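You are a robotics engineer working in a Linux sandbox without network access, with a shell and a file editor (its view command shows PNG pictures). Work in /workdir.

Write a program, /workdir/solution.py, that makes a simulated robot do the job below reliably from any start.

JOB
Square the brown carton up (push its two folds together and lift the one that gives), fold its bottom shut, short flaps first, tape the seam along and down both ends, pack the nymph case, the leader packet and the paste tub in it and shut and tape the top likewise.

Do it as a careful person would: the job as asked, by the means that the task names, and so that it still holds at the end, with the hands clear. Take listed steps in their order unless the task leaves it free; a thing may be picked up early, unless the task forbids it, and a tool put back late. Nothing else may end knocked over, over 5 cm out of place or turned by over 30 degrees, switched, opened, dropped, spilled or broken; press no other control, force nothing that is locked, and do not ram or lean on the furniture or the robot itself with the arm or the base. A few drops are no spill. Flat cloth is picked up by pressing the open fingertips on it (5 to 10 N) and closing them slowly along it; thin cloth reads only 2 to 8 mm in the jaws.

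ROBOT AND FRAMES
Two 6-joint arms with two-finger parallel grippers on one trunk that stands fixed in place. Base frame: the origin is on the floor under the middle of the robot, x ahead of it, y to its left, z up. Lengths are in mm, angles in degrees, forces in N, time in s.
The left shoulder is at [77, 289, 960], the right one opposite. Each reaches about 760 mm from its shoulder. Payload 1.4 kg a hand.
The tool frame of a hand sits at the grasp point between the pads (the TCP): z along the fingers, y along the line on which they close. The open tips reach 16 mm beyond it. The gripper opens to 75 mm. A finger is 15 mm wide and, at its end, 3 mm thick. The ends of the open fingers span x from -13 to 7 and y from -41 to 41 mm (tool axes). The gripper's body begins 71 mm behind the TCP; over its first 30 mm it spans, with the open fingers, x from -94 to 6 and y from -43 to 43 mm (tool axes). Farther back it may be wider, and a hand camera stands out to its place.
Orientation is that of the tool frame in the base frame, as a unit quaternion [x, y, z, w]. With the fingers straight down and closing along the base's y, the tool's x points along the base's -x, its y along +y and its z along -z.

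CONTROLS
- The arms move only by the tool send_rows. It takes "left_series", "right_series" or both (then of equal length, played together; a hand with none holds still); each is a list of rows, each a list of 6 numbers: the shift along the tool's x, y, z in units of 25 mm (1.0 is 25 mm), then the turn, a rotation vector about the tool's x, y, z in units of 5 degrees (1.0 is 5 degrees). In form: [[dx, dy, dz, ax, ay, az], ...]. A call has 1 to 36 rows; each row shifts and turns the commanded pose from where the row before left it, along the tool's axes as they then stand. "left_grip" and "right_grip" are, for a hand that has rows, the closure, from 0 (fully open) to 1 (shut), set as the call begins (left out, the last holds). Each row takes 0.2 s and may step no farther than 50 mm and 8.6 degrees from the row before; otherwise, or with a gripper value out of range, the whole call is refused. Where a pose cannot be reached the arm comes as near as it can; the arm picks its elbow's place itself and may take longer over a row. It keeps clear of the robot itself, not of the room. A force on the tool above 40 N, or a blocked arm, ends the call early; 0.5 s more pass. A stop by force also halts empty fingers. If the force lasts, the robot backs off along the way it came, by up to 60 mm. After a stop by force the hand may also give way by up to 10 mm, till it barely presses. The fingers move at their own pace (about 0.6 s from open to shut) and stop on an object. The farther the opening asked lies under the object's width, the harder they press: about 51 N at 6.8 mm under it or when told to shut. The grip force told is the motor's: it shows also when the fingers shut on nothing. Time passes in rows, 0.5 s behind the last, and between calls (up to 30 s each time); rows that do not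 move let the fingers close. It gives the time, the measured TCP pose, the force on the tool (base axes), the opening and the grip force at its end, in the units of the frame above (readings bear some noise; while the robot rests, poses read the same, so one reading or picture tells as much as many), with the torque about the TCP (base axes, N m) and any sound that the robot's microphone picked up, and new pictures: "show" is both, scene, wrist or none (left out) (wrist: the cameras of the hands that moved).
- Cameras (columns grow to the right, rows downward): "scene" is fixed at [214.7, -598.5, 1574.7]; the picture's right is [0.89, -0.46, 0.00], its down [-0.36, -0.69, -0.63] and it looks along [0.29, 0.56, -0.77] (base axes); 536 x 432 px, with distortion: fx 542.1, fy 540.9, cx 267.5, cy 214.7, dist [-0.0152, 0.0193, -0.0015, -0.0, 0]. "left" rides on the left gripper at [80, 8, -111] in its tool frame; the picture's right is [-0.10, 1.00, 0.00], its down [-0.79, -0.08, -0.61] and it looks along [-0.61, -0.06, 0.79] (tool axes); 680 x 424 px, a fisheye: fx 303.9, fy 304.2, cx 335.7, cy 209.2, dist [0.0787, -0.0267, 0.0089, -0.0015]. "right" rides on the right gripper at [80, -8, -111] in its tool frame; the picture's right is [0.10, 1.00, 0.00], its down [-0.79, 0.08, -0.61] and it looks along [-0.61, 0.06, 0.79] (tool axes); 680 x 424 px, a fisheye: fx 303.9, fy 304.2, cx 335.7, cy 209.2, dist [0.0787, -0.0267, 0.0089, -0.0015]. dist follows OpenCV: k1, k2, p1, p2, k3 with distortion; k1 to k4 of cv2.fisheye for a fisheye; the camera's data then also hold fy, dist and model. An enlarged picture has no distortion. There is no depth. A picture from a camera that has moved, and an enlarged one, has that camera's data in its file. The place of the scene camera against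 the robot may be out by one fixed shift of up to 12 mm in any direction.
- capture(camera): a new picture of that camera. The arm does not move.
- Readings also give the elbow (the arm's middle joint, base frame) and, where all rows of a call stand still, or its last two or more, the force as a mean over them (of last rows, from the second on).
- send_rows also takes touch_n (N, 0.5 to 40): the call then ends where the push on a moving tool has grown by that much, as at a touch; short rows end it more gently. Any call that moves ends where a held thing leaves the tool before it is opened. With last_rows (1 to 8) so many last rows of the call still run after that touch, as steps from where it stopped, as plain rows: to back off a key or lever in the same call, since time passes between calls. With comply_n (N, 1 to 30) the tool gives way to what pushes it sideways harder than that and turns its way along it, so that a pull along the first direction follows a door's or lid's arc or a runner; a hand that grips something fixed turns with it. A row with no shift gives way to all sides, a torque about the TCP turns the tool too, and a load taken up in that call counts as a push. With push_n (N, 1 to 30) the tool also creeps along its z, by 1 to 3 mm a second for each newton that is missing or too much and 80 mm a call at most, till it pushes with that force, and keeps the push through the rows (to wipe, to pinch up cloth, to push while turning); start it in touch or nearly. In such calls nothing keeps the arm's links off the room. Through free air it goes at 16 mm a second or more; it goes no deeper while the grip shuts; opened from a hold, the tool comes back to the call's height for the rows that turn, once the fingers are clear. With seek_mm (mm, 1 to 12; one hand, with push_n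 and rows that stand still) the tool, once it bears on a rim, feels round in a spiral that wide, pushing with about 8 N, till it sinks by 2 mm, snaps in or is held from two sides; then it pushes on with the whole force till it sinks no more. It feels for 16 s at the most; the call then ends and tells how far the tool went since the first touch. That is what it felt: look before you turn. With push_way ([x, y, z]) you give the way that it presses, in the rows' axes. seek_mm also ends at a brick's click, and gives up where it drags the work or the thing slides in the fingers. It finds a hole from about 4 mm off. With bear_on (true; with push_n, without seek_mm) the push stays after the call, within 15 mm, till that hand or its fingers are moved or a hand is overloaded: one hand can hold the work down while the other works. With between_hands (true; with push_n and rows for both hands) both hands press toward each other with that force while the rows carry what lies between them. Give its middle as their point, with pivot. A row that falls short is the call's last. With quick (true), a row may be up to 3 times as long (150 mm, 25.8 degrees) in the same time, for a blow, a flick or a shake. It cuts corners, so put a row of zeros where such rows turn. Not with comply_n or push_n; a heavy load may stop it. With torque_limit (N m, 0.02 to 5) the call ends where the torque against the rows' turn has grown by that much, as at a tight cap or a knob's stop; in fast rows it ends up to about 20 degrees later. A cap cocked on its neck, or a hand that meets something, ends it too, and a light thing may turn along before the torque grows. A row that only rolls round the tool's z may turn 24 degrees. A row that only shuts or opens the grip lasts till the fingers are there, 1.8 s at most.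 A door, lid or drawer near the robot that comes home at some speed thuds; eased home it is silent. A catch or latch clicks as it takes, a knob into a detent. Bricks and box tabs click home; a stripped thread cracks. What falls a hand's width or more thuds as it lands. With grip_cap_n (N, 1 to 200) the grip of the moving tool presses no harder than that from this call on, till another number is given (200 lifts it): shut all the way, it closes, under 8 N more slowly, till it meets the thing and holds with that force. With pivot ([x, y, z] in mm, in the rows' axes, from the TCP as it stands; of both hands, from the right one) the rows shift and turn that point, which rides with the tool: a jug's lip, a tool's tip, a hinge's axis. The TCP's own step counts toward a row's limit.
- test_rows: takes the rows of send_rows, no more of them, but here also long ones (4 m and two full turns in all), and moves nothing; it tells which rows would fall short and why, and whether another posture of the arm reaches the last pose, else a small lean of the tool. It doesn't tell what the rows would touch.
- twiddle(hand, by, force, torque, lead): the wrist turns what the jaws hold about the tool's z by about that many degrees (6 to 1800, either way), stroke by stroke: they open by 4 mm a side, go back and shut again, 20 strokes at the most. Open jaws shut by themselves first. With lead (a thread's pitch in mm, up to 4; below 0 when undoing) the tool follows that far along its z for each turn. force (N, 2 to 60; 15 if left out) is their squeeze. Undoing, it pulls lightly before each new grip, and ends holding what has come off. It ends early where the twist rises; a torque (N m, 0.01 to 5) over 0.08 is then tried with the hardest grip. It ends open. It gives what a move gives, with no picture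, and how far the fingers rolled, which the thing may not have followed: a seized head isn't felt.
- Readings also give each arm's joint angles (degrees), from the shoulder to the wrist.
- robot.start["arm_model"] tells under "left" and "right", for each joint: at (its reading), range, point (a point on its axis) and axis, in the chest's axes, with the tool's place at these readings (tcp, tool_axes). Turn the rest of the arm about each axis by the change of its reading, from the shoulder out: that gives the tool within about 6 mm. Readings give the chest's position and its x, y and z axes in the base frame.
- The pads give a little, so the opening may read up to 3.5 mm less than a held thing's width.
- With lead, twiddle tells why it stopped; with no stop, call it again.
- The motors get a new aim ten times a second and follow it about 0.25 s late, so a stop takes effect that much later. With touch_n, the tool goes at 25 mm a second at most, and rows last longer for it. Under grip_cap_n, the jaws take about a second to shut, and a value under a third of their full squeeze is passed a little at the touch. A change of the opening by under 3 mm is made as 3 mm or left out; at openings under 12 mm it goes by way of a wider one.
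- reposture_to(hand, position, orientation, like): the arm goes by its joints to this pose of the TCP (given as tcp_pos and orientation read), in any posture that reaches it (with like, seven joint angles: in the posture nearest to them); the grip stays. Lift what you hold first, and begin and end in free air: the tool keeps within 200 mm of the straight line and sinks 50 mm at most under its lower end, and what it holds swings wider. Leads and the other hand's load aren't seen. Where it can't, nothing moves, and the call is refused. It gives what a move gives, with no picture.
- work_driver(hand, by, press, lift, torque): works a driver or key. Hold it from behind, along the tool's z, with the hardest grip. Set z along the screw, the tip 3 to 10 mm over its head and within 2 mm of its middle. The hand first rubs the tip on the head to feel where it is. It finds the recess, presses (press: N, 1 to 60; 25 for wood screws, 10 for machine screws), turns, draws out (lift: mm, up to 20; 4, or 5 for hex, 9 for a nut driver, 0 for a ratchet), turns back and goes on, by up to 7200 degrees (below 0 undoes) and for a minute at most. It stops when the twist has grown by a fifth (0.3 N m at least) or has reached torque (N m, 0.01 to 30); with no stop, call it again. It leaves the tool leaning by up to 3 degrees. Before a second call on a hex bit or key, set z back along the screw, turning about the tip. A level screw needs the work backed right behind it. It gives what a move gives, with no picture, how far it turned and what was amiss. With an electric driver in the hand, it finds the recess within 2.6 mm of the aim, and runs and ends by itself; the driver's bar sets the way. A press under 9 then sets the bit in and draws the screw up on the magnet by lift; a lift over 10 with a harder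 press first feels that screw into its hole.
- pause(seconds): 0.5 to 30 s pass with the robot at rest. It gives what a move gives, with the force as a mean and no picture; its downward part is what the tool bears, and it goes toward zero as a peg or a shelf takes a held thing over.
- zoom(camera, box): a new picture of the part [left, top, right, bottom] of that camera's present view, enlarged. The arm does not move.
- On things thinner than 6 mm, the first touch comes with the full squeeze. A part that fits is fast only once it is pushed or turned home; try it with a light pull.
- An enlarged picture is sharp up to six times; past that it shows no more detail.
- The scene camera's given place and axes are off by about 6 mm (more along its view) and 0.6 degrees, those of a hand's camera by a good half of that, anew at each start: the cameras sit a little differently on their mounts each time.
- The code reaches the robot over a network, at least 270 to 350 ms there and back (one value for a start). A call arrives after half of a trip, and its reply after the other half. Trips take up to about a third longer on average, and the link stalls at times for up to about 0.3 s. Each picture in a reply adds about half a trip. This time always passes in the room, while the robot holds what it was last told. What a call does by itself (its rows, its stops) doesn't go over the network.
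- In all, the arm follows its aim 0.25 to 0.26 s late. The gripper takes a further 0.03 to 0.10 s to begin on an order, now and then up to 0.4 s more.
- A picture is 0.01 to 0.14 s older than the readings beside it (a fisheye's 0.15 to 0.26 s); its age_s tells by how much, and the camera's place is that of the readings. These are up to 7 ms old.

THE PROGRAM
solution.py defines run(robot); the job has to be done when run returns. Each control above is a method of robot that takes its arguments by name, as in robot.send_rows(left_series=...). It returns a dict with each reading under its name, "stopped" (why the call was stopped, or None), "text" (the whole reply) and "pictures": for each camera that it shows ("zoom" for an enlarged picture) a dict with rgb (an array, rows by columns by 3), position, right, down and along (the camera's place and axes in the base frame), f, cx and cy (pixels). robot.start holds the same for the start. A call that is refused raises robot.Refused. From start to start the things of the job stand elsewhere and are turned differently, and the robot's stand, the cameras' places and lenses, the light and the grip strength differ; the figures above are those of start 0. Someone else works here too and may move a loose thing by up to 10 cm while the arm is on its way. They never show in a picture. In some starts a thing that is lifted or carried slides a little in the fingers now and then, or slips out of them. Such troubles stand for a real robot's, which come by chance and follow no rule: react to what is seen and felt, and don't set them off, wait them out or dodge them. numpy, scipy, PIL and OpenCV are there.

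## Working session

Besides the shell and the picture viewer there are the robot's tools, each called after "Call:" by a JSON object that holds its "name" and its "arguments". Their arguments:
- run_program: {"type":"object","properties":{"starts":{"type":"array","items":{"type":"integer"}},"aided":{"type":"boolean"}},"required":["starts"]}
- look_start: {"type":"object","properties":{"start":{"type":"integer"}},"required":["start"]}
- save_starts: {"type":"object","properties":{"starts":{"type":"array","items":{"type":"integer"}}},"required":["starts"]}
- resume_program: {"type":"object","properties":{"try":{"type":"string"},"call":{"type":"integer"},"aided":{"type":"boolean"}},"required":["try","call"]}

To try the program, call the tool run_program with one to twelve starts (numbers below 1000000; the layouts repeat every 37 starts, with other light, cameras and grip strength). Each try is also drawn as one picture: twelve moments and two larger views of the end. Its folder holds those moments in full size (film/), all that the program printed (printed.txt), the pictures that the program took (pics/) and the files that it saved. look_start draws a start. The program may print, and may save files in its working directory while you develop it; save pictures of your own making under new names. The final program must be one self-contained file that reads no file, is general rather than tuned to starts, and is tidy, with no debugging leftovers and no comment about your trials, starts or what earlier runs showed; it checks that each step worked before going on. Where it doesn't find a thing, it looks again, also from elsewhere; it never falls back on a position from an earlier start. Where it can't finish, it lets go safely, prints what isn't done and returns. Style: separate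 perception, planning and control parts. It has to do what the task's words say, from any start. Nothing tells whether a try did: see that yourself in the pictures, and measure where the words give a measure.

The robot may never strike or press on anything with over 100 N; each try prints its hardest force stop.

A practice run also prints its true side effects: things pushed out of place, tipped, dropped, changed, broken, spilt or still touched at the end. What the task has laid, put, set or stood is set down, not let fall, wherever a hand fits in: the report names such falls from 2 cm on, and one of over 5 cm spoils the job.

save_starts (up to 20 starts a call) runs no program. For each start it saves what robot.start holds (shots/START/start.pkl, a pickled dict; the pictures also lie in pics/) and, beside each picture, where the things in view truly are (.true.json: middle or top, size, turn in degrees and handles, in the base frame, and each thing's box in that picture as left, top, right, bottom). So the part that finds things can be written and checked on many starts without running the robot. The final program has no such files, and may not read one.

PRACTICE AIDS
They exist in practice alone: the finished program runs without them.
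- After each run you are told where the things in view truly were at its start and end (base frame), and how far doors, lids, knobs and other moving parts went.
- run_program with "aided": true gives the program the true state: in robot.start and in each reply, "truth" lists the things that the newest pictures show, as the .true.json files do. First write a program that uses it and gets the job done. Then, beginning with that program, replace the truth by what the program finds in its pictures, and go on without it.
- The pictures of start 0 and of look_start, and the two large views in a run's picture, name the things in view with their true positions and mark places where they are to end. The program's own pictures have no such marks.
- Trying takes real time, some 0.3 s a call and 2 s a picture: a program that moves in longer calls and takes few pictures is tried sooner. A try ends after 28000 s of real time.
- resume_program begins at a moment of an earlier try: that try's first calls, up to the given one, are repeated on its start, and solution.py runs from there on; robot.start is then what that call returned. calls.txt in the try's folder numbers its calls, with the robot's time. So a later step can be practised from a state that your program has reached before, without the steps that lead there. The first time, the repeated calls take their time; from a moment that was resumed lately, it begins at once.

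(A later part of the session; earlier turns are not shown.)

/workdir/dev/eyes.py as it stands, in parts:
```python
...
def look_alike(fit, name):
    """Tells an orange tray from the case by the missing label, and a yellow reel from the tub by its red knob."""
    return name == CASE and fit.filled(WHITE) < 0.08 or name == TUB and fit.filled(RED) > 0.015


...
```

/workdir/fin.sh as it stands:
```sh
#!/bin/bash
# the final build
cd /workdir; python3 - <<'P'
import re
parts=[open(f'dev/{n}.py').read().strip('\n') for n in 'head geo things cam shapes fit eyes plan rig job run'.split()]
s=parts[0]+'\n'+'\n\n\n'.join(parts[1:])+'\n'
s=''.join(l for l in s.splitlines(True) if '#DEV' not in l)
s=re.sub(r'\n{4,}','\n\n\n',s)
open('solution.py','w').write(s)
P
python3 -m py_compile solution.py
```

View /workdir/view/a.png

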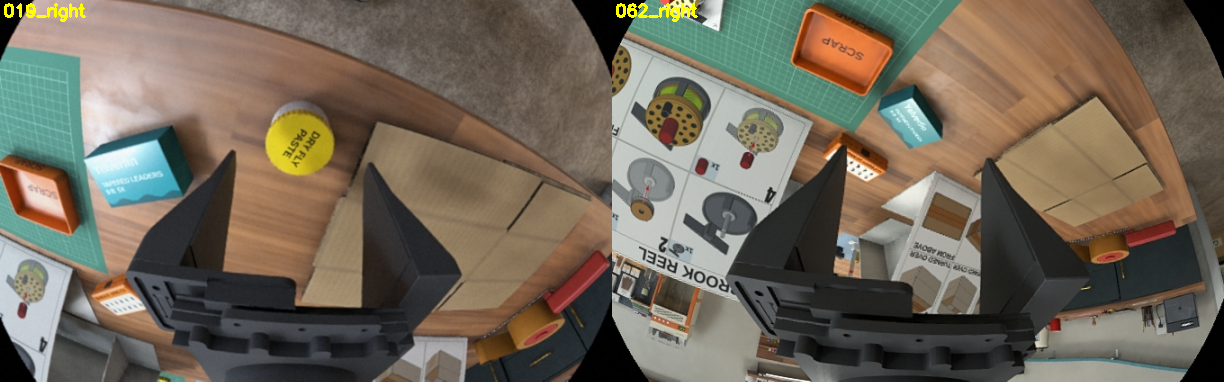

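```bash
cd /workdir && export OMP_NUM_THREADS=1 && sed -i 's/fit.filled(WHITE) < 0.08/fit.filled(WHITE) < 0.17/' dev/eyes.py && ./fin.sh && grep -n "def look_alike" -A34 solution.py && cp solution.py old/final_v3.py
```

```text
777:def look_alike(fit, name):
778-    """Tells an orange tray from the case by the missing label, and a yellow reel from the tub by its red knob."""
779-    return name == CASE and fit.filled(WHITE) < 0.17 or name == TUB and fit.filled(RED) > 0.015
780-
781-
782-def convincing(fit, name, expected=False):
783-    """Tells whether a fit shows the thing; where it was expected, a sharp outline makes up for washed-out colours."""
784-    least = {GUN: 0.4, CASE: 0.5, TUB: 0.72}.get(name, 0.62)
785-    if expected and fit.share > 0.86 and np.linalg.norm(fit.params[:2] - fit.guess[:2]) < 15:
786-        least *= 0.65
787-    outlined = fit.share > 0.78 and fit.doubt()[:2].max() < 25 and fit.doubt()[2] < 5
788-    return outlined and fit.filled() > least and not look_alike(fit, name)
789-
790-
791-def find(views, name, guess=None):
792-    """The pose of a thing that lies on the table, or None."""
793-    good = []
794-    if guess is not None:
795-        fit = fit_lying(views, name, (*apply(guess, MIDDLE[name])[:2], heading(guess[:3, 0])))
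796-        good = [fit] if convincing(fit, name, expected=True) else []
797-    if not good or name in (FLAT, GUN) and good[0].share < 0.9:
798-        fits = [fit_lying(views, name, place) for place in candidates(views, name, 3)]
799-        good += [fit for fit in fits if convincing(fit, name)]
800-    if not good:
801-        return None
802-    best = max(good, key=lambda fit: fit.score * fit.share)
803-    best.teach()
804-    return lying(name, best.params)
805-
806-
807-def shadowed(view, things):
808-    """The cells of the table that these things, given by name and pose, hide from a view."""
809-    hidden, eye = np.zeros(GRID.shape[:2], np.uint8), pos(view.corrected())
810-    for name, T in things.items():
811-        rays = apply(T, LOOKS[name][0]).reshape(-1, 3) - eye
```

Call:
{"name": "run_program", "arguments": {"starts": [369,217], "aided": true}}

```text
start 369: the program ran to its end; ended at 1354 s after 583 calls; force stops 0; side effects: none; picture: runs/104_start369/film.png
truly, at the start (base frame, mm): nymph case middle [711.0, -206.0, 743.0], turned -44.0 degrees; brown carton inside top [440.0, 249.0, 803.0], turned -85.0 degrees; leader packet middle [480.0, -164.0, 744.0], turned 118.0 degrees; paste tub middle [412.0, -42.0, 746.0], turned -14.0 degrees; brown carton left bottom flap middle [400.0, 276.0, 738.0], turned to 0.0 degrees (shut 90.0, open 0.0); brown carton front bottom flap middle [399.0, 246.0, 732.0], turned to 0.0 degrees (shut 90.0, open 0.0); brown carton back bottom flap middle [410.0, 106.0, 741.0], turned to 0.0 degrees (shut 90.0, open 0.0); brown carton left wall middle [477.0, 283.0, 738.0], turned to 2.0 degrees (shut 90.0, open 0.0); brown carton right bottom flap middle [417.0, 77.0, 734.0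], turned to -0.0 degrees (shut 90.0, open 0.0); brown carton back wall middle [491.0, 113.0, 741.0], turned to 178.0 degrees (shut 90.0, open 0.0); spool nut middle [560.0, -505.0, 775.0], turned -90.0 degrees; brown carton left top flap middle [554.0, 289.0, 738.0], turned to 0.0 degrees (shut 90.0, open 0.0); brown carton right wall middle [494.0, 83.0, 734.0], turned to 2.0 degrees (shut 90.0, open 0.0); reel spool middle [560.0, -505.0, 759.0], turned -130.0 degrees; brown carton front top flap middle [561.0, 260.0, 732.0], turned to 0.0 degrees (shut 90.0, open 0.0); reel frame middle [566.0, -505.0, 754.0], turned -90.0 degrees
truly, at the end (base frame, mm): brown carton middle [404.0, 80.0, 777.0], turned 30.0 degrees; brown carton inside top [440.0, 18.0, 738.0], turned 30.0 degrees; spool nut middle [560.0, -505.0, 775.0], turned -90.0 degrees; reel spool middle [560.0, -505.0, 759.0], turned -130.0 degrees; scrap tray middle [560.0, -305.0, 741.0], turned -87.0 degrees; brown carton front top flap middle [422.0, 50.0, 823.0], turned to 90.6 degrees (shut 90.0, open 0.0); reel frame middle [566.0, -505.0, 754.0], turned -90.0 degrees; brown carton left wall middle [354.0, -31.0, 777.0], turned to 87.7 degrees (shut 90.0, open 0.0); brown carton left top flap middle [384.0, -13.0, 814.0], turned to 98.6 degrees (shut 90.0, open 0.0); red tape gun middle [578.0, 498.0, 759.0], turned 0.0 degrees
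truly, parts that move: brown carton left bottom flap turns from 90 (shut) to 0 (open) degrees: 0 at the start, 0 to 153.6 on the way, 90 at the end; brown carton front bottom flap turns from 90 (shut) to 0 (open) degrees: 0 at the start, -3.4 to 90.5 on the way, 90 at the end; brown carton back bottom flap turns from 90 (shut) to 0 (open) degrees: 0 at the start, -20.7 to 90.4 on the way, 90 at the end; brown carton left wall turns from 90 (shut) to 0 (open) degrees: 2 at the start, 2 to 135 on the way, 87.7 at the end; brown carton right bottom flap turns from 90 (shut) to 0 (open) degrees: -0 at the start, -0 to 150.2 on the way, 89.7 at the end; brown carton back wall turns from 90 (shut) to 0 (open) degrees: 178 at the start, 45 to 178 on the way, 92.3 at the end; brown carton left top flap turns from 90 (shut) to 0 (open) degrees: 0 at the start, 0 to 162.3 on the way, 98.6 at the end; brown carton right wall turns from 90 (shut) to 0 (open) degrees: 2 at the start, 2 to 135 on the way, 87.7 at the end
The carton is packed, shut and taped at both ends.

start 217: the program ran to its end; ended at 1346 s after 573 calls; force stops 0; side effects: none; picture: runs/104_start217/film.png
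truly, at the start (base frame, mm): nymph case middle [661.0, -189.0, 743.0], turned -12.0 degrees; brown carton inside top [388.0, 268.0, 803.0], turned -105.0 degrees; leader packet middle [516.0, -173.0, 744.0], turned -162.0 degrees; paste tub middle [396.0, -75.0, 746.0], turned -129.0 degrees; spool nut middle [460.0, -505.0, 775.0], turned -90.0 degrees; brown carton left bottom flap middle [359.0, 307.0, 738.0], turned to 0.0 degrees (shut 90.0, open 0.0); reel spool middle [460.0, -505.0, 759.0], turned -130.0 degrees; brown carton front bottom flap middle [348.0, 279.0, 732.0], turned to 0.0 degrees (shut 90.0, open 0.0); brown carton left wall middle [434.0, 286.0, 738.0], turned to 2.0 degrees (shut 90.0, open 0.0); reel frame middle [466.0, -505.0, 754.0], turned -90.0 degrees; brown carton left top flap middle [509.0, 266.0, 738.0], turned to 0.0 degrees (shut 90.0, open 0.0); brown carton back bottom flap middle [311.0, 144.0, 741.0], turned to 0.0 degrees (shut 90.0, open 0.0); brown carton front top flap middle [505.0, 236.0, 732.0], turned to 0.0 degrees (shut 90.0, open 0.0); scrap tray middle [460.0, -305.0, 741.0], turned -87.0 degrees; brown carton back wall middle [389.0, 122.0, 741.0], turned to 178.0 degrees (shut 90.0, open 0.0); brown carton right bottom flap middle [307.0, 114.0, 734.0], turned to -0.0 degrees (shut 90.0, open 0.0)
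truly, at the end (base frame, mm): brown carton middle [316.0, 102.0, 777.0], turned 36.0 degrees; brown carton inside top [358.0, 44.0, 738.0], turned 36.0 degrees; spool nut middle [460.0, -505.0, 775.0], turned -90.0 degrees; reel spool middle [460.0, -505.0, 759.0], turned -130.0 degrees; scrap tray middle [460.0, -305.0, 741.0], turned -87.0 degrees; reel frame middle [466.0, -505.0, 754.0], turned -90.0 degrees; red tape gun middle [488.0, 461.0, 759.0], turned -1.0 degrees; brown carton front top flap middle [337.0, 73.0, 823.0], turned to 90.5 degrees (shut 90.0, open 0.0); brown carton right top flap middle [414.0, 84.0, 818.0], turned to 92.0 degrees (shut 90.0, open 0.0); brown carton right wall middle [443.0, 106.0, 777.0], turned to 88.0 degrees (shut 90.0, open 0.0); brown carton left top flap middle [306.0, 7.0, 815.0], turned to 96.1 degrees (shut 90.0, open 0.0); brown carton back top flap middle [384.0, 18.0, 823.0], turned to 90.4 degrees (shut 90.0, open 0.0); brown carton front bottom flap middle [337.0, 73.0, 732.0], turned to 90.0 degrees (shut 90.0, open 0.0); brown carton left wall middle [278.0, -15.0, 777.0], turned to 88.0 degrees (shut 90.0, open 0.0)
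truly, parts that move: brown carton left bottom flap turns from 90 (shut) to 0 (open) degrees: 0 at the start, 0 to 151 on the way, 89.7 at the end; brown carton front bottom flap turns from 90 (shut) to 0 (open) degrees: 0 at the start, -3.8 to 90.4 on the way, 90 at the end; brown carton left wall turns from 90 (shut) to 0 (open) degrees: 2 at the start, 2 to 135 on the way, 88 at the end; brown carton left top flap turns from 90 (shut) to 0 (open) degrees: 0 at the start, 0 to 158.8 on the way, 96.1 at the end; brown carton back bottom flap turns from 90 (shut) to 0 (open) degrees: 0 at the start, -17.2 to 90.4 on the way, 90 at the end; brown carton front top flap turns from 90 (shut) to 0 (open) degrees: 0 at the start, -11.4 to 90.6 on the way, 90.5 at the end; brown carton back wall turns from 90 (shut) to 0 (open) degrees: 178 at the start, 45 to 178 on the way, 92 at the end; brown carton right bottom flap turns from 90 (shut) to 0 (open) degrees: -0 at the start, -0 to 148.7 on the way, 89.7 at the end
The carton is packed, shut and taped at both ends.
```

Call:
{"name": "run_program", "arguments": {"starts": [372,373,374,376,377,378,379,380,382,383]}}

```text
start 372: the program ran to its end; ended at 1288 s after 576 calls; force stops 0; side effects: none; picture: runs/105_start372/film.png
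truly, at the start (base frame, mm): brown carton middle [435.0, 130.0, 732.0], turned -90.0 degrees; nymph case middle [590.0, -235.0, 743.0], turned -94.0 degrees; brown carton inside top [395.0, 130.0, 803.0], turned -90.0 degrees; leader packet middle [450.0, -216.0, 744.0], turned -98.0 degrees; paste tub middle [334.0, -270.0, 746.0], turned -135.0 degrees; brown carton right bottom flap middle [358.0, -40.0, 734.0], turned to -0.0 degrees (shut 90.0, open 0.0); brown carton right wall middle [435.0, -40.0, 734.0], turned to 2.0 degrees (shut 90.0, open 0.0); brown carton back bottom flap middle [354.0, -10.0, 741.0], turned to 0.0 degrees (shut 90.0, open 0.0); brown carton back wall middle [435.0, -10.0, 741.0], turned to 178.0 degrees (shut 90.0, open 0.0); brown carton left bottom flap middle [358.0, 160.0, 738.0], turned to 0.0 degrees (shut 90.0, open 0.0); brown carton front bottom flap middle [354.0, 130.0, 732.0], turned to 0.0 degrees (shut 90.0, open 0.0); brown carton left wall middle [435.0, 160.0, 738.0], turned to 2.0 degrees (shut 90.0, open 0.0); brown carton back top flap middle [516.0, -10.0, 741.0], turned to 0.0 degrees (shut 90.0, open 0.0); scrap tray middle [460.0, -405.0, 741.0], turned -87.0 degrees; brown carton left top flap middle [512.0, 160.0, 738.0], turned to 0.0 degrees (shut 90.0, open 0.0); brown carton front top flap middle [516.0, 130.0, 732.0], turned to 0.0 degrees (shut 90.0, open 0.0)
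truly, at the end (base frame, mm): brown carton middle [351.0, 93.0, 777.0], turned 34.0 degrees; scrap tray middle [460.0, -405.0, 741.0], turned -87.0 degrees; red tape gun middle [462.0, 368.0, 759.0], turned 0.0 degrees; spool nut middle [460.0, -605.0, 775.0], turned -90.0 degrees; reel spool middle [460.0, -605.0, 759.0], turned -130.0 degrees; reel frame middle [466.0, -605.0, 754.0], turned -90.0 degrees; brown carton front top flap middle [371.0, 63.0, 823.0], turned to 90.4 degrees (shut 90.0, open 0.0); brown carton right top flap middle [450.0, 71.0, 817.0], turned to 94.2 degrees (shut 90.0, open 0.0); brown carton left wall middle [310.0, -23.0, 777.0], turned to 87.3 degrees (shut 90.0, open 0.0); brown carton left top flap middle [339.0, -1.0, 816.0], turned to 95.1 degrees (shut 90.0, open 0.0); brown carton right wall middle [478.0, 93.0, 777.0], turned to 87.3 degrees (shut 90.0, open 0.0); brown carton back wall middle [437.0, -22.0, 777.0], turned to 92.7 degrees (shut 90.0, open 0.0); brown carton back top flap middle [417.0, 7.0, 823.0], turned to 90.5 degrees (shut 90.0, open 0.0); brown carton front bottom flap middle [371.0, 63.0, 732.0], turned to 90.1 degrees (shut 90.0, open 0.0)
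truly, parts that move: brown carton right bottom flap turns from 90 (shut) to 0 (open) degrees: -0 at the start, -0 to 146.9 on the way, 89.7 at the end; brown carton right wall turns from 90 (shut) to 0 (open) degrees: 2 at the start, 2 to 135 on the way, 87.3 at the end; brown carton back bottom flap turns from 90 (shut) to 0 (open) degrees: 0 at the start, -16.2 to 90.1 on the way, 90 at the end; brown carton back wall turns from 90 (shut) to 0 (open) degrees: 178 at the start, 45 to 178 on the way, 92.7 at the end; brown carton left bottom flap turns from 90 (shut) to 0 (open) degrees: 0 at the start, 0 to 148.9 on the way, 89.7 at the end; brown carton front bottom flap turns from 90 (shut) to 0 (open) degrees: 0 at the start, -5 to 90.4 on the way, 90.1 at the end; brown carton left wall turns from 90 (shut) to 0 (open) degrees: 2 at the start, 2 to 135 on the way, 87.3 at the end; brown carton back top flap turns from 90 (shut) to 0 (open) degrees: 0 at the start, -12.2 to 90.5 on the way, 90.5 at the end
The carton is packed, shut and taped at both ends.

start 373: the program ran to its end; ended at 1084 s after 482 calls; force stops 0; side effects: none; picture: runs/105_start373/film.png
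truly, at the start (base frame, mm): nymph case middle [582.0, -89.0, 743.0], turned 87.0 degrees; brown carton inside top [333.0, 317.0, 803.0], turned -79.0 degrees; leader packet middle [324.0, -5.0, 744.0], turned 12.0 degrees; paste tub middle [255.0, -86.0, 746.0], turned -126.0 degrees; spool nut middle [410.0, -455.0, 775.0], turned -90.0 degrees; reel spool middle [410.0, -455.0, 759.0], turned -130.0 degrees; reel frame middle [416.0, -455.0, 754.0], turned -90.0 degrees; scrap tray middle [410.0, -255.0, 741.0], turned -87.0 degrees; brown carton left bottom flap middle [290.0, 339.0, 738.0], turned to 0.0 degrees (shut 90.0, open 0.0); brown carton front bottom flap middle [292.0, 309.0, 732.0], turned to 0.0 degrees (shut 90.0, open 0.0); brown carton left wall middle [366.0, 354.0, 738.0], turned to 2.0 degrees (shut 90.0, open 0.0); brown carton left top flap middle [442.0, 370.0, 738.0], turned to 0.0 degrees (shut 90.0, open 0.0); brown carton back bottom flap middle [320.0, 172.0, 741.0], turned to 0.0 degrees (shut 90.0, open 0.0); brown carton front top flap middle [452.0, 341.0, 732.0], turned to 0.0 degrees (shut 90.0, open 0.0); brown carton back wall middle [399.0, 188.0, 741.0], turned to 178.0 degrees (shut 90.0, open 0.0); brown carton right bottom flap middle [329.0, 143.0, 734.0], turned to -0.0 degrees (shut 90.0, open 0.0)
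truly, at the end (base frame, mm): brown carton middle [300.0, 125.0, 777.0], turned 41.0 degrees; nymph case middle [340.0, 81.0, 749.0], turned -51.0 degrees; brown carton inside top [347.0, 71.0, 738.0], turned 41.0 degrees; leader packet middle [459.0, -409.0, 774.0], turned 72.0 degrees; paste tub middle [301.0, -491.0, 746.0], turned 169.0 degrees; spool nut middle [409.0, -454.0, 775.0], turned -91.0 degrees; brown carton front top flap middle [299.0, 126.0, 859.0], turned to -1.3 degrees (shut 90.0, open 0.0); reel spool middle [409.0, -455.0, 759.0], turned -167.0 degrees; brown carton right top flap middle [425.0, 140.0, 855.0], turned to 1.1 degrees (shut 90.0, open 0.0); reel frame middle [416.0, -454.0, 754.0], turned -91.0 degrees; scrap tray middle [410.0, -255.0, 741.0], turned -87.0 degrees; red tape gun middle [434.0, 532.0, 759.0], turned 0.0 degrees; brown carton right wall middle [426.0, 141.0, 777.0], turned to 87.2 degrees (shut 90.0, open 0.0); brown carton front bottom flap middle [323.0, 99.0, 732.0], turned to 90.2 degrees (shut 90.0, open 0.0); brown carton left top flap middle [273.0, 7.0, 855.0], turned to 1.1 degrees (shut 90.0, open 0.0); brown carton right bottom flap middle [400.0, 116.0, 736.0], turned to 89.9 degrees (shut 90.0, open 0.0)
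truly, parts that move: brown carton left bottom flap turns from 90 (shut) to 0 (open) degrees: 0 at the start, 0 to 152.1 on the way, 89.9 at the end; brown carton front bottom flap turns from 90 (shut) to 0 (open) degrees: 0 at the start, -6.3 to 90.4 on the way, 90.2 at the end; brown carton left wall turns from 90 (shut) to 0 (open) degrees: 2 at the start, 2 to 135 on the way, 87.2 at the end; brown carton left top flap turns from 90 (shut) to 0 (open) degrees: 0 at the start, 0 to 2.5 on the way, 1.1 at the end; brown carton back bottom flap turns from 90 (shut) to 0 (open) degrees: 0 at the start, -16.9 to 90.1 on the way, 89.9 at the end; brown carton front top flap turns from 90 (shut) to 0 (open) degrees: 0 at the start, -12.2 to 5.5 on the way, -1.3 at the end; brown carton back wall turns from 90 (shut) to 0 (open) degrees: 178 at the start, 45 to 178 on the way, 92.8 at the end; brown carton right bottom flap turns from 90 (shut) to 0 (open) degrees: -0 at the start, -0 to 146.1 on the way, 89.9 at the end
Could not pack the items: the leader packet could not be picked up
Not done: pack the items, shut and tape the top.

start 374: the program ran to its end; ended at 1181 s after 508 calls; force stops 0; side effects: none; picture: runs/105_start374/film.png
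truly, at the start (base frame, mm): brown carton middle [385.0, 180.0, 732.0], turned -90.0 degrees; nymph case middle [525.0, -198.0, 743.0], turned -67.0 degrees; brown carton inside top [345.0, 180.0, 803.0], turned -90.0 degrees; leader packet middle [388.0, -249.0, 744.0], turned -156.0 degrees; paste tub middle [273.0, -220.0, 746.0], turned 48.0 degrees; brown carton left bottom flap middle [308.0, 210.0, 738.0], turned to 0.0 degrees (shut 90.0, open 0.0); brown carton left wall middle [385.0, 210.0, 738.0], turned to 2.0 degrees (shut 90.0, open 0.0); brown carton front bottom flap middle [304.0, 180.0, 732.0], turned to 0.0 degrees (shut 90.0, open 0.0); brown carton left top flap middle [462.0, 210.0, 738.0], turned to 0.0 degrees (shut 90.0, open 0.0); brown carton front top flap middle [466.0, 180.0, 732.0], turned to 0.0 degrees (shut 90.0, open 0.0); brown carton back bottom flap middle [304.0, 40.0, 741.0], turned to 0.0 degrees (shut 90.0, open 0.0); brown carton right wall middle [385.0, 10.0, 734.0], turned to 2.0 degrees (shut 90.0, open 0.0); brown carton back wall middle [385.0, 40.0, 741.0], turned to 178.0 degrees (shut 90.0, open 0.0); brown carton right bottom flap middle [308.0, 10.0, 734.0], turned to -0.0 degrees (shut 90.0, open 0.0); brown carton right top flap middle [462.0, 10.0, 734.0], turned to -0.0 degrees (shut 90.0, open 0.0); scrap tray middle [410.0, -355.0, 741.0], turned -87.0 degrees
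truly, at the end (base frame, mm): brown carton middle [315.0, 115.0, 777.0], turned 41.0 degrees; red tape gun middle [404.0, 418.0, 759.0], turned 0.0 degrees; scrap tray middle [410.0, -355.0, 741.0], turned -87.0 degrees; spool nut middle [410.0, -555.0, 775.0], turned -90.0 degrees; reel spool middle [410.0, -555.0, 759.0], turned -130.0 degrees; brown carton front top flap middle [339.0, 88.0, 823.0], turned to 90.4 degrees (shut 90.0, open 0.0); reel frame middle [416.0, -555.0, 754.0], turned -90.0 degrees; brown carton right top flap middle [416.0, 105.0, 818.0], turned to 91.7 degrees (shut 90.0, open 0.0); brown carton right wall middle [442.0, 129.0, 777.0], turned to 87.2 degrees (shut 90.0, open 0.0); brown carton back top flap middle [391.0, 37.0, 823.0], turned to 90.2 degrees (shut 90.0, open 0.0); brown carton left top flap middle [313.0, 20.0, 816.0], turned to 94.3 degrees (shut 90.0, open 0.0); brown carton front bottom flap middle [339.0, 88.0, 732.0], turned to 90.0 degrees (shut 90.0, open 0.0)
truly, parts that move: brown carton left bottom flap turns from 90 (shut) to 0 (open) degrees: 0 at the start, 0 to 155.7 on the way, 91.3 at the end; brown carton left wall turns from 90 (shut) to 0 (open) degrees: 2 at the start, 2 to 135 on the way, 87.2 at the end; brown carton front bottom flap turns from 90 (shut) to 0 (open) degrees: 0 at the start, -8.1 to 90.5 on the way, 90 at the end; brown carton left top flap turns from 90 (shut) to 0 (open) degrees: 0 at the start, 0 to 155.8 on the way, 94.3 at the end; brown carton front top flap turns from 90 (shut) to 0 (open) degrees: 0 at the start, -10.9 to 90.5 on the way, 90.4 at the end; brown carton back bottom flap turns from 90 (shut) to 0 (open) degrees: 0 at the start, -20.3 to 90.3 on the way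, 90 at the end; brown carton right wall turns from 90 (shut) to 0 (open) degrees: 2 at the start, 2 to 135 on the way, 87.2 at the end; brown carton back wall turns from 90 (shut) to 0 (open) degrees: 178 at the start, 45 to 178 on the way, 92.8 at the end
The carton is packed, shut and taped at both ends.

start 376: the program ran to its end; ended at 1293 s after 576 calls; force stops 0; side effects: none; picture: runs/105_start376/film.png
truly, at the start (base frame, mm): brown carton middle [491.0, 254.0, 732.0], turned -121.0 degrees; nymph case middle [537.0, -120.0, 743.0], turned -77.0 degrees; brown carton inside top [457.0, 275.0, 803.0], turned -121.0 degrees; leader packet middle [392.0, -150.0, 744.0], turned -120.0 degrees; paste tub middle [579.0, 73.0, 746.0], turned -80.0 degrees; brown carton back bottom flap middle [350.0, 176.0, 741.0], turned to 0.0 degrees (shut 90.0, open 0.0); brown carton right bottom flap middle [338.0, 148.0, 734.0], turned to -0.0 degrees (shut 90.0, open 0.0); spool nut middle [510.0, -455.0, 775.0], turned -90.0 degrees; brown carton front bottom flap middle [422.0, 296.0, 732.0], turned to 0.0 degrees (shut 90.0, open 0.0); brown carton left bottom flap middle [440.0, 320.0, 738.0], turned to 0.0 degrees (shut 90.0, open 0.0); reel spool middle [510.0, -455.0, 759.0], turned -130.0 degrees; brown carton back wall middle [419.0, 134.0, 741.0], turned to 178.0 degrees (shut 90.0, open 0.0); brown carton right wall middle [404.0, 108.0, 734.0], turned to 2.0 degrees (shut 90.0, open 0.0); reel frame middle [516.0, -455.0, 754.0], turned -90.0 degrees; brown carton left wall middle [507.0, 280.0, 738.0], turned to 2.0 degrees (shut 90.0, open 0.0); scrap tray middle [510.0, -255.0, 741.0], turned -87.0 degrees
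truly, at the end (base frame, mm): brown carton middle [366.0, 89.0, 777.0], turned 32.0 degrees; spool nut middle [510.0, -455.0, 775.0], turned -90.0 degrees; reel spool middle [510.0, -455.0, 759.0], turned -130.0 degrees; reel frame middle [516.0, -455.0, 754.0], turned -90.0 degrees; scrap tray middle [510.0, -255.0, 741.0], turned -87.0 degrees; brown carton front top flap middle [385.0, 59.0, 823.0], turned to 90.5 degrees (shut 90.0, open 0.0); brown carton left top flap middle [349.0, -4.0, 816.0], turned to 95.3 degrees (shut 90.0, open 0.0); brown carton left wall middle [320.0, -25.0, 777.0], turned to 87.6 degrees (shut 90.0, open 0.0); brown carton right wall middle [493.0, 83.0, 777.0], turned to 87.6 degrees (shut 90.0, open 0.0); red tape gun middle [571.0, 540.0, 759.0], turned 8.0 degrees
truly, parts that move: brown carton back bottom flap turns from 90 (shut) to 0 (open) degrees: 0 at the start, -17.2 to 90.4 on the way, 90 at the end; brown carton right bottom flap turns from 90 (shut) to 0 (open) degrees: -0 at the start, -0 to 145.4 on the way, 89.7 at the end; brown carton front bottom flap turns from 90 (shut) to 0 (open) degrees: 0 at the start, -4.7 to 90.5 on the way, 90 at the end; brown carton left bottom flap turns from 90 (shut) to 0 (open) degrees: 0 at the start, 0 to 157.7 on the way, 92.6 at the end; brown carton back wall turns from 90 (shut) to 0 (open) degrees: 178 at the start, 45 to 178 on the way, 92.4 at the end; brown carton right wall turns from 90 (shut) to 0 (open) degrees: 2 at the start, 2 to 135 on the way, 87.6 at the end; brown carton left wall turns from 90 (shut) to 0 (open) degrees: 2 at the start, 2 to 135 on the way, 87.6 at the end; brown carton back top flap turns from 90 (shut) to 0 (open) degrees: 0 at the start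, -12.2 to 90.5 on the way, 90.4 at the end
The carton is packed, shut and taped at both ends.

start 377: the program ran to its end; ended at 1223 s after 537 calls; force stops 0; side effects: none; picture: runs/105_start377/film.png
truly, at the start (base frame, mm): brown carton middle [342.0, 223.0, 732.0], turned -102.0 degrees; nymph case middle [559.0, -158.0, 743.0], turned 158.0 degrees; brown carton inside top [303.0, 231.0, 803.0], turned -102.0 degrees; leader packet middle [422.0, -140.0, 744.0], turned -155.0 degrees; paste tub middle [310.0, -161.0, 746.0], turned -160.0 degrees; spool nut middle [410.0, -505.0, 775.0], turned -90.0 degrees; reel spool middle [410.0, -505.0, 759.0], turned -130.0 degrees; reel frame middle [416.0, -505.0, 754.0], turned -90.0 degrees; brown carton left wall middle [348.0, 253.0, 738.0], turned to 2.0 degrees (shut 90.0, open 0.0); brown carton left bottom flap middle [272.0, 268.0, 738.0], turned to 0.0 degrees (shut 90.0, open 0.0); brown carton front bottom flap middle [262.0, 240.0, 732.0], turned to 0.0 degrees (shut 90.0, open 0.0); scrap tray middle [410.0, -305.0, 741.0], turned -87.0 degrees; brown carton left top flap middle [424.0, 237.0, 738.0], turned to 0.0 degrees (shut 90.0, open 0.0); brown carton front top flap middle [421.0, 207.0, 732.0], turned to 0.0 degrees (shut 90.0, open 0.0); brown carton back wall middle [313.0, 86.0, 741.0], turned to 178.0 degrees (shut 90.0, open 0.0); brown carton back bottom flap middle [233.0, 103.0, 741.0], turned to 0.0 degrees (shut 90.0, open 0.0)
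truly, at the end (base frame, mm): brown carton middle [313.0, 131.0, 777.0], turned 36.0 degrees; red tape gun middle [377.0, 462.0, 759.0], turned 1.0 degrees; spool nut middle [410.0, -505.0, 775.0], turned -90.0 degrees; reel spool middle [410.0, -505.0, 759.0], turned -130.0 degrees; scrap tray middle [410.0, -305.0, 741.0], turned -87.0 degrees; reel frame middle [416.0, -505.0, 754.0], turned -90.0 degrees; brown carton front top flap middle [334.0, 102.0, 823.0], turned to 90.5 degrees (shut 90.0, open 0.0); brown carton right top flap middle [412.0, 113.0, 817.0], turned to 92.8 degrees (shut 90.0, open 0.0); brown carton right wall middle [440.0, 135.0, 777.0], turned to 87.5 degrees (shut 90.0, open 0.0); brown carton left top flap middle [303.0, 36.0, 816.0], turned to 95.7 degrees (shut 90.0, open 0.0); brown carton back top flap middle [381.0, 47.0, 823.0], turned to 90.4 degrees (shut 90.0, open 0.0); brown carton front bottom flap middle [334.0, 102.0, 732.0], turned to 90.0 degrees (shut 90.0, open 0.0); brook reel leaflet middle [649.0, -505.0, 863.0], turned -90.0 degrees; brown carton left wall middle [276.0, 14.0, 777.0], turned to 87.5 degrees (shut 90.0, open 0.0)
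truly, parts that move: brown carton left wall turns from 90 (shut) to 0 (open) degrees: 2 at the start, 2 to 135 on the way, 87.5 at the end; brown carton left bottom flap turns from 90 (shut) to 0 (open) degrees: 0 at the start, 0 to 159.4 on the way, 89.7 at the end; brown carton front bottom flap turns from 90 (shut) to 0 (open) degrees: 0 at the start, -6.3 to 90.6 on the way, 90 at the end; brown carton left top flap turns from 90 (shut) to 0 (open) degrees: 0 at the start, 0 to 158.1 on the way, 95.7 at the end; brown carton front top flap turns from 90 (shut) to 0 (open) degrees: 0 at the start, -10.3 to 90.6 on the way, 90.5 at the end; brown carton back wall turns from 90 (shut) to 0 (open) degrees: 178 at the start, 45 to 178 on the way, 92.5 at the end; brown carton back bottom flap turns from 90 (shut) to 0 (open) degrees: 0 at the start, -19 to 90 on the way, 90 at the end; brown carton right bottom flap turns from 90 (shut) to 0 (open) degrees: -0 at the start, -0 to 147.8 on the way, 89.7 at the end
The carton is packed, shut and taped at both ends.

start 378: the program ran to its end; ended at 1264 s after 542 calls; force stops 0; side effects: none; picture: runs/105_start378/film.png
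truly, at the start (base frame, mm): brown carton middle [486.0, 265.0, 732.0], turned -93.0 degrees; nymph case middle [421.0, -62.0, 743.0], turned 90.0 degrees; brown carton inside top [447.0, 267.0, 803.0], turned -93.0 degrees; leader packet middle [382.0, -199.0, 744.0], turned -83.0 degrees; paste tub middle [514.0, -44.0, 746.0], turned -161.0 degrees; brown carton left bottom flap middle [410.0, 299.0, 738.0], turned to 0.0 degrees (shut 90.0, open 0.0); brown carton front bottom flap middle [405.0, 269.0, 732.0], turned to 0.0 degrees (shut 90.0, open 0.0); brown carton right bottom flap middle [401.0, 99.0, 734.0], turned to -0.0 degrees (shut 90.0, open 0.0); brown carton back bottom flap middle [398.0, 130.0, 741.0], turned to 0.0 degrees (shut 90.0, open 0.0); brown carton left wall middle [488.0, 295.0, 738.0], turned to 2.0 degrees (shut 90.0, open 0.0); brown carton back wall middle [479.0, 126.0, 741.0], turned to 178.0 degrees (shut 90.0, open 0.0); scrap tray middle [510.0, -305.0, 741.0], turned -87.0 degrees; brown carton left top flap middle [565.0, 292.0, 738.0], turned to 0.0 degrees (shut 90.0, open 0.0); brown carton front top flap middle [568.0, 261.0, 732.0], turned to 0.0 degrees (shut 90.0, open 0.0); brown carton back top flap middle [561.0, 122.0, 741.0], turned to 0.0 degrees (shut 90.0, open 0.0); red tape gun middle [527.0, 463.0, 759.0], turned 0.0 degrees
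truly, at the end (base frame, mm): brown carton middle [366.0, 78.0, 777.0], turned 33.0 degrees; brown carton inside top [405.0, 18.0, 738.0], turned 33.0 degrees; spool nut middle [510.0, -505.0, 775.0], turned -90.0 degrees; reel spool middle [510.0, -505.0, 759.0], turned -130.0 degrees; scrap tray middle [510.0, -305.0, 741.0], turned -87.0 degrees; red tape gun middle [532.0, 460.0, 759.0], turned -1.0 degrees; reel frame middle [516.0, -505.0, 754.0], turned -90.0 degrees; brown carton front top flap middle [385.0, 48.0, 823.0], turned to 90.5 degrees (shut 90.0, open 0.0); brown carton left top flap middle [350.0, -16.0, 815.0], turned to 96.2 degrees (shut 90.0, open 0.0); brown carton left wall middle [321.0, -36.0, 777.0], turned to 88.0 degrees (shut 90.0, open 0.0); brown carton right top flap middle [463.0, 54.0, 818.0], turned to 92.2 degrees (shut 90.0, open 0.0); brown carton back top flap middle [428.0, -10.0, 823.0], turned to 90.4 degrees (shut 90.0, open 0.0)
truly, parts that move: brown carton left bottom flap turns from 90 (shut) to 0 (open) degrees: 0 at the start, 0 to 157.6 on the way, 92.4 at the end; brown carton front bottom flap turns from 90 (shut) to 0 (open) degrees: 0 at the start, -6.3 to 90.5 on the way, 90 at the end; brown carton right bottom flap turns from 90 (shut) to 0 (open) degrees: -0 at the start, -0 to 148 on the way, 89.7 at the end; brown carton back bottom flap turns from 90 (shut) to 0 (open) degrees: 0 at the start, -19.9 to 90.4 on the way, 90 at the end; brown carton left wall turns from 90 (shut) to 0 (open) degrees: 2 at the start, 2 to 135 on the way, 88 at the end; brown carton back wall turns from 90 (shut) to 0 (open) degrees: 178 at the start, 45 to 178 on the way, 92 at the end; brown carton left top flap turns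 from 90 (shut) to 0 (open) degrees: 0 at the start, 0 to 158.9 on the way, 96.2 at the end; brown carton front top flap turns from 90 (shut) to 0 (open) degrees: 0 at the start, -12.6 to 90.6 on the way, 90.5 at the end
The carton is packed, shut and taped at both ends.

start 379: the program ran to its end; ended at 1204 s after 537 calls; force stops 0; side effects: none; picture: runs/105_start379/film.png
truly, at the start (base frame, mm): nymph case middle [596.0, -183.0, 743.0], turned 109.0 degrees; brown carton inside top [371.0, 173.0, 803.0], turned -85.0 degrees; leader packet middle [492.0, -209.0, 744.0], turned -32.0 degrees; paste tub middle [303.0, -208.0, 746.0], turned 107.0 degrees; brown carton left bottom flap middle [330.0, 200.0, 738.0], turned to 0.0 degrees (shut 90.0, open 0.0); brown carton front bottom flap middle [329.0, 169.0, 732.0], turned to 0.0 degrees (shut 90.0, open 0.0); brown carton left wall middle [407.0, 207.0, 738.0], turned to 2.0 degrees (shut 90.0, open 0.0); brown carton back bottom flap middle [342.0, 30.0, 741.0], turned to 0.0 degrees (shut 90.0, open 0.0); brown carton back wall middle [423.0, 38.0, 741.0], turned to 178.0 degrees (shut 90.0, open 0.0); brown carton left top flap middle [485.0, 214.0, 738.0], turned to 0.0 degrees (shut 90.0, open 0.0); brown carton front top flap middle [491.0, 185.0, 732.0], turned to 0.0 degrees (shut 90.0, open 0.0); brown carton right bottom flap middle [349.0, 1.0, 734.0], turned to -0.0 degrees (shut 90.0, open 0.0); brown carton right wall middle [426.0, 8.0, 734.0], turned to 2.0 degrees (shut 90.0, open 0.0); brown carton back top flap middle [504.0, 45.0, 741.0], turned to 0.0 degrees (shut 90.0, open 0.0); brown carton right top flap middle [503.0, 15.0, 734.0], turned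 to -0.0 degrees (shut 90.0, open 0.0); spool nut middle [460.0, -555.0, 775.0], turned -90.0 degrees
truly, at the end (base frame, mm): brown carton middle [361.0, 89.0, 777.0], turned 31.0 degrees; scrap tray middle [460.0, -355.0, 741.0], turned -87.0 degrees; red tape gun middle [458.0, 414.0, 759.0], turned -4.0 degrees; spool nut middle [460.0, -555.0, 775.0], turned -90.0 degrees; reel spool middle [460.0, -555.0, 759.0], turned -130.0 degrees; reel frame middle [466.0, -555.0, 754.0], turned -90.0 degrees; brown carton front top flap middle [380.0, 59.0, 823.0], turned to 90.6 degrees (shut 90.0, open 0.0); brown carton right top flap middle [459.0, 63.0, 817.0], turned to 93.6 degrees (shut 90.0, open 0.0); brown carton left wall middle [314.0, -23.0, 777.0], turned to 87.2 degrees (shut 90.0, open 0.0); brown carton left top flap middle [343.0, -4.0, 812.0], turned to 100.8 degrees (shut 90.0, open 0.0); brown carton right wall middle [488.0, 83.0, 777.0], turned to 87.2 degrees (shut 90.0, open 0.0)
truly, parts that move: brown carton left bottom flap turns from 90 (shut) to 0 (open) degrees: 0 at the start, 0 to 152.5 on the way, 89.7 at the end; brown carton front bottom flap turns from 90 (shut) to 0 (open) degrees: 0 at the start, -6.1 to 90.4 on the way, 90 at the end; brown carton left wall turns from 90 (shut) to 0 (open) degrees: 2 at the start, 2 to 135 on the way, 87.2 at the end; brown carton back bottom flap turns from 90 (shut) to 0 (open) degrees: 0 at the start, -19.4 to 90.3 on the way, 90 at the end; brown carton back wall turns from 90 (shut) to 0 (open) degrees: 178 at the start, 45 to 178 on the way, 92.8 at the end; brown carton left top flap turns from 90 (shut) to 0 (open) degrees: 0 at the start, 0 to 165.8 on the way, 100.8 at the end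; brown carton front top flap turns from 90 (shut) to 0 (open) degrees: 0 at the start, -13 to 90.7 on the way, 90.6 at the end; brown carton right bottom flap turns from 90 (shut) to 0 (open) degrees: -0 at the start, -0 to 158.6 on the way, 93.2 at the end
The carton is packed, shut and taped at both ends.

start 380: the program ran to its end; ended at 1277 s after 572 calls; force stops 0; side effects: none; picture: runs/105_start380/film.png
truly, at the start (base frame, mm): nymph case middle [603.0, -208.0, 743.0], turned 153.0 degrees; brown carton inside top [395.0, 180.0, 803.0], turned -90.0 degrees; leader packet middle [381.0, -120.0, 744.0], turned 108.0 degrees; paste tub middle [294.0, -128.0, 746.0], turned -130.0 degrees; brown carton left bottom flap middle [358.0, 210.0, 738.0], turned to 0.0 degrees (shut 90.0, open 0.0); brown carton front bottom flap middle [354.0, 180.0, 732.0], turned to 0.0 degrees (shut 90.0, open 0.0); brown carton left wall middle [435.0, 210.0, 738.0], turned to 2.0 degrees (shut 90.0, open 0.0); brown carton back bottom flap middle [354.0, 40.0, 741.0], turned to 0.0 degrees (shut 90.0, open 0.0); brown carton left top flap middle [512.0, 210.0, 738.0], turned to 0.0 degrees (shut 90.0, open 0.0); brown carton front top flap middle [516.0, 180.0, 732.0], turned to 0.0 degrees (shut 90.0, open 0.0); brown carton back wall middle [435.0, 40.0, 741.0], turned to 178.0 degrees (shut 90.0, open 0.0); brown carton right bottom flap middle [358.0, 10.0, 734.0], turned to -0.0 degrees (shut 90.0, open 0.0); red tape gun middle [454.0, 415.0, 759.0], turned 0.0 degrees; brown carton right wall middle [435.0, 10.0, 734.0], turned to 2.0 degrees (shut 90.0, open 0.0); brown carton back top flap middle [516.0, 40.0, 741.0], turned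 to 0.0 degrees (shut 90.0, open 0.0); brown carton right top flap middle [512.0, 10.0, 734.0], turned to -0.0 degrees (shut 90.0, open 0.0)
truly, at the end (base frame, mm): brown carton middle [347.0, 95.0, 777.0], turned 34.0 degrees; red tape gun middle [454.0, 418.0, 759.0], turned 0.0 degrees; scrap tray middle [460.0, -355.0, 741.0], turned -87.0 degrees; spool nut middle [460.0, -555.0, 775.0], turned -90.0 degrees; reel spool middle [460.0, -555.0, 759.0], turned -130.0 degrees; brown carton front top flap middle [367.0, 66.0, 823.0], turned to 90.5 degrees (shut 90.0, open 0.0); reel frame middle [466.0, -555.0, 754.0], turned -90.0 degrees; brown carton right top flap middle [445.0, 73.0, 817.0], turned to 92.9 degrees (shut 90.0, open 0.0); brown carton right wall middle [474.0, 93.0, 777.0], turned to 87.4 degrees (shut 90.0, open 0.0); brown carton left top flap middle [333.0, 2.0, 815.0], turned to 97.1 degrees (shut 90.0, open 0.0); brown carton left wall middle [304.0, -19.0, 777.0], turned to 87.4 degrees (shut 90.0, open 0.0); brown carton front bottom flap middle [367.0, 66.0, 732.0], turned to 90.0 degrees (shut 90.0, open 0.0); brown carton back top flap middle [412.0, 9.0, 824.0], turned to 89.0 degrees (shut 90.0, open 0.0)
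truly, parts that move: brown carton left bottom flap turns from 90 (shut) to 0 (open) degrees: 0 at the start, 0 to 158.4 on the way, 89.7 at the end; brown carton front bottom flap turns from 90 (shut) to 0 (open) degrees: 0 at the start, -1.5 to 90.5 on the way, 90 at the end; brown carton left wall turns from 90 (shut) to 0 (open) degrees: 2 at the start, 2 to 135 on the way, 87.4 at the end; brown carton back bottom flap turns from 90 (shut) to 0 (open) degrees: 0 at the start, -20.5 to 90 on the way, 90 at the end; brown carton left top flap turns from 90 (shut) to 0 (open) degrees: 0 at the start, 0 to 159.9 on the way, 97.1 at the end; brown carton front top flap turns from 90 (shut) to 0 (open) degrees: 0 at the start, -11.1 to 90.6 on the way, 90.5 at the end; brown carton back wall turns from 90 (shut) to 0 (open) degrees: 178 at the start, 45 to 178 on the way, 92.6 at the end; brown carton right bottom flap turns from 90 (shut) to 0 (open) degrees: -0 at the start, -0 to 151 on the way, 89.7 at the end
The carton is packed, shut and taped at both ends.

start 382: the program ran to its end; ended at 1342 s after 587 calls; force stops 0; side effects: none; picture: runs/105_start382/film.png
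truly, at the start (base frame, mm): brown carton middle [407.0, 189.0, 732.0], turned -79.0 degrees; nymph case middle [347.0, -264.0, 743.0], turned 180.0 degrees; brown carton inside top [368.0, 181.0, 803.0], turned -79.0 degrees; leader packet middle [440.0, -130.0, 744.0], turned 142.0 degrees; paste tub middle [287.0, -144.0, 746.0], turned 120.0 degrees; brown carton left wall middle [401.0, 218.0, 738.0], turned to 2.0 degrees (shut 90.0, open 0.0); brown carton left bottom flap middle [325.0, 203.0, 738.0], turned to 0.0 degrees (shut 90.0, open 0.0); brown carton front bottom flap middle [327.0, 173.0, 732.0], turned to 0.0 degrees (shut 90.0, open 0.0); brown carton left top flap middle [477.0, 233.0, 738.0], turned to 0.0 degrees (shut 90.0, open 0.0); brown carton front top flap middle [487.0, 205.0, 732.0], turned to 0.0 degrees (shut 90.0, open 0.0); red tape gun middle [506.0, 401.0, 759.0], turned 0.0 degrees; brown carton back wall middle [434.0, 52.0, 741.0], turned to 178.0 degrees (shut 90.0, open 0.0); brown carton back bottom flap middle [354.0, 36.0, 741.0], turned to 0.0 degrees (shut 90.0, open 0.0); spool nut middle [460.0, -555.0, 775.0], turned -90.0 degrees; brown carton back top flap middle [514.0, 67.0, 741.0], turned to 0.0 degrees (shut 90.0, open 0.0); scrap tray middle [460.0, -355.0, 741.0], turned -87.0 degrees
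truly, at the end (base frame, mm): brown carton middle [322.0, 102.0, 777.0], turned 36.0 degrees; brown carton inside top [365.0, 44.0, 738.0], turned 36.0 degrees; scrap tray middle [460.0, -355.0, 741.0], turned -87.0 degrees; spool nut middle [460.0, -555.0, 775.0], turned -90.0 degrees; reel spool middle [460.0, -555.0, 759.0], turned -130.0 degrees; reel frame middle [466.0, -555.0, 754.0], turned -90.0 degrees; red tape gun middle [504.0, 400.0, 759.0], turned 3.0 degrees; brown carton front top flap middle [343.0, 73.0, 823.0], turned to 90.5 degrees (shut 90.0, open 0.0); brown carton right top flap middle [421.0, 84.0, 815.0], turned to 97.1 degrees (shut 90.0, open 0.0); brown carton right wall middle [449.0, 106.0, 777.0], turned to 87.7 degrees (shut 90.0, open 0.0); brown carton left wall middle [285.0, -15.0, 777.0], turned to 87.7 degrees (shut 90.0, open 0.0); brown carton left top flap middle [313.0, 7.0, 816.0], turned to 95.8 degrees (shut 90.0, open 0.0); brown carton back top flap middle [390.0, 18.0, 823.0], turned to 90.6 degrees (shut 90.0, open 0.0); brown carton front bottom flap middle [343.0, 73.0, 732.0], turned to 90.1 degrees (shut 90.0, open 0.0); brown carton back wall middle [411.0, -11.0, 777.0], turned to 92.3 degrees (shut 90.0, open 0.0)
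truly, parts that move: brown carton left wall turns from 90 (shut) to 0 (open) degrees: 2 at the start, 2 to 135 on the way, 87.7 at the end; brown carton left bottom flap turns from 90 (shut) to 0 (open) degrees: 0 at the start, 0 to 152 on the way, 89.7 at the end; brown carton front bottom flap turns from 90 (shut) to 0 (open) degrees: 0 at the start, -3.5 to 90.4 on the way, 90.1 at the end; brown carton left top flap turns from 90 (shut) to 0 (open) degrees: 0 at the start, 0 to 158 on the way, 95.8 at the end; brown carton front top flap turns from 90 (shut) to 0 (open) degrees: 0 at the start, -9.9 to 90.5 on the way, 90.5 at the end; brown carton back wall turns from 90 (shut) to 0 (open) degrees: 178 at the start, 45 to 178 on the way, 92.3 at the end; brown carton back bottom flap turns from 90 (shut) to 0 (open) degrees: 0 at the start, -19.4 to 90.4 on the way, 90.1 at the end; brown carton back top flap turns from 90 (shut) to 0 (open) degrees: 0 at the start, -10.2 to 90.6 on the way, 90.6 at the end
The carton is packed, shut and taped at both ends.

start 383: the program ran to its end; ended at 1280 s after 555 calls; force stops 0; side effects: none; picture: runs/105_start383/film.png
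truly, at the start (base frame, mm): nymph case middle [320.0, -122.0, 743.0], turned 40.0 degrees; brown carton inside top [380.0, 174.0, 803.0], turned -113.0 degrees; leader packet middle [552.0, -202.0, 744.0], turned 116.0 degrees; paste tub middle [322.0, -240.0, 746.0], turned 146.0 degrees; brown carton left bottom flap middle [356.0, 216.0, 738.0], turned to 0.0 degrees (shut 90.0, open 0.0); brown carton front bottom flap middle [341.0, 190.0, 732.0], turned to 0.0 degrees (shut 90.0, open 0.0); brown carton left wall middle [428.0, 187.0, 738.0], turned to 2.0 degrees (shut 90.0, open 0.0); brown carton back bottom flap middle [287.0, 61.0, 741.0], turned to 0.0 degrees (shut 90.0, open 0.0); brown carton back wall middle [362.0, 30.0, 741.0], turned to 178.0 degrees (shut 90.0, open 0.0); brown carton left top flap middle [499.0, 157.0, 738.0], turned to 0.0 degrees (shut 90.0, open 0.0); brown carton right wall middle [350.0, 2.0, 734.0], turned to 2.0 degrees (shut 90.0, open 0.0); brown carton front top flap middle [491.0, 127.0, 732.0], turned to 0.0 degrees (shut 90.0, open 0.0); brown carton right bottom flap middle [279.0, 32.0, 734.0], turned to -0.0 degrees (shut 90.0, open 0.0); brown carton back top flap middle [437.0, -2.0, 741.0], turned to 0.0 degrees (shut 90.0, open 0.0); carton leaflet middle [681.0, 74.0, 863.0], turned -88.0 degrees; scrap tray middle [460.0, -355.0, 741.0], turned -87.0 degrees
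truly, at the end (base frame, mm): brown carton middle [328.0, 100.0, 777.0], turned 36.0 degrees; brown carton inside top [370.0, 43.0, 738.0], turned 36.0 degrees; scrap tray middle [460.0, -355.0, 741.0], turned -87.0 degrees; spool nut middle [460.0, -555.0, 775.0], turned -90.0 degrees; reel spool middle [460.0, -555.0, 759.0], turned -130.0 degrees; brown carton front top flap middle [349.0, 72.0, 823.0], turned to 90.3 degrees (shut 90.0, open 0.0); reel frame middle [466.0, -555.0, 754.0], turned -90.0 degrees; brown carton right top flap middle [427.0, 83.0, 818.0], turned to 91.9 degrees (shut 90.0, open 0.0); red tape gun middle [549.0, 426.0, 759.0], turned -4.0 degrees; brown carton right wall middle [455.0, 105.0, 777.0], turned to 87.3 degrees (shut 90.0, open 0.0); brown carton left top flap middle [319.0, 7.0, 819.0], turned to 90.4 degrees (shut 90.0, open 0.0); brown carton front bottom flap middle [349.0, 72.0, 732.0], turned to 90.0 degrees (shut 90.0, open 0.0); brown carton back top flap middle [397.0, 17.0, 823.0], turned to 90.4 degrees (shut 90.0, open 0.0); brown carton left wall middle [291.0, -16.0, 777.0], turned to 87.3 degrees (shut 90.0, open 0.0)
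truly, parts that move: brown carton left bottom flap turns from 90 (shut) to 0 (open) degrees: 0 at the start, 0 to 162.5 on the way, 95.4 at the end; brown carton front bottom flap turns from 90 (shut) to 0 (open) degrees: 0 at the start, -8.1 to 90.6 on the way, 90 at the end; brown carton left wall turns from 90 (shut) to 0 (open) degrees: 2 at the start, 2 to 135 on the way, 87.3 at the end; brown carton back bottom flap turns from 90 (shut) to 0 (open) degrees: 0 at the start, -18.8 to 90.4 on the way, 90 at the end; brown carton back wall turns from 90 (shut) to 0 (open) degrees: 178 at the start, 45 to 178 on the way, 92.7 at the end; brown carton left top flap turns from 90 (shut) to 0 (open) degrees: 0 at the start, 0 to 148.9 on the way, 90.4 at the end; brown carton right wall turns from 90 (shut) to 0 (open) degrees: 2 at the start, 2 to 135 on the way, 87.3 at the end; brown carton front top flap turns from 90 (shut) to 0 (open) degrees: 0 at the start, -12.3 to 90.4 on the way, 90.3 at the end
The carton is packed, shut and taped at both ends.
```

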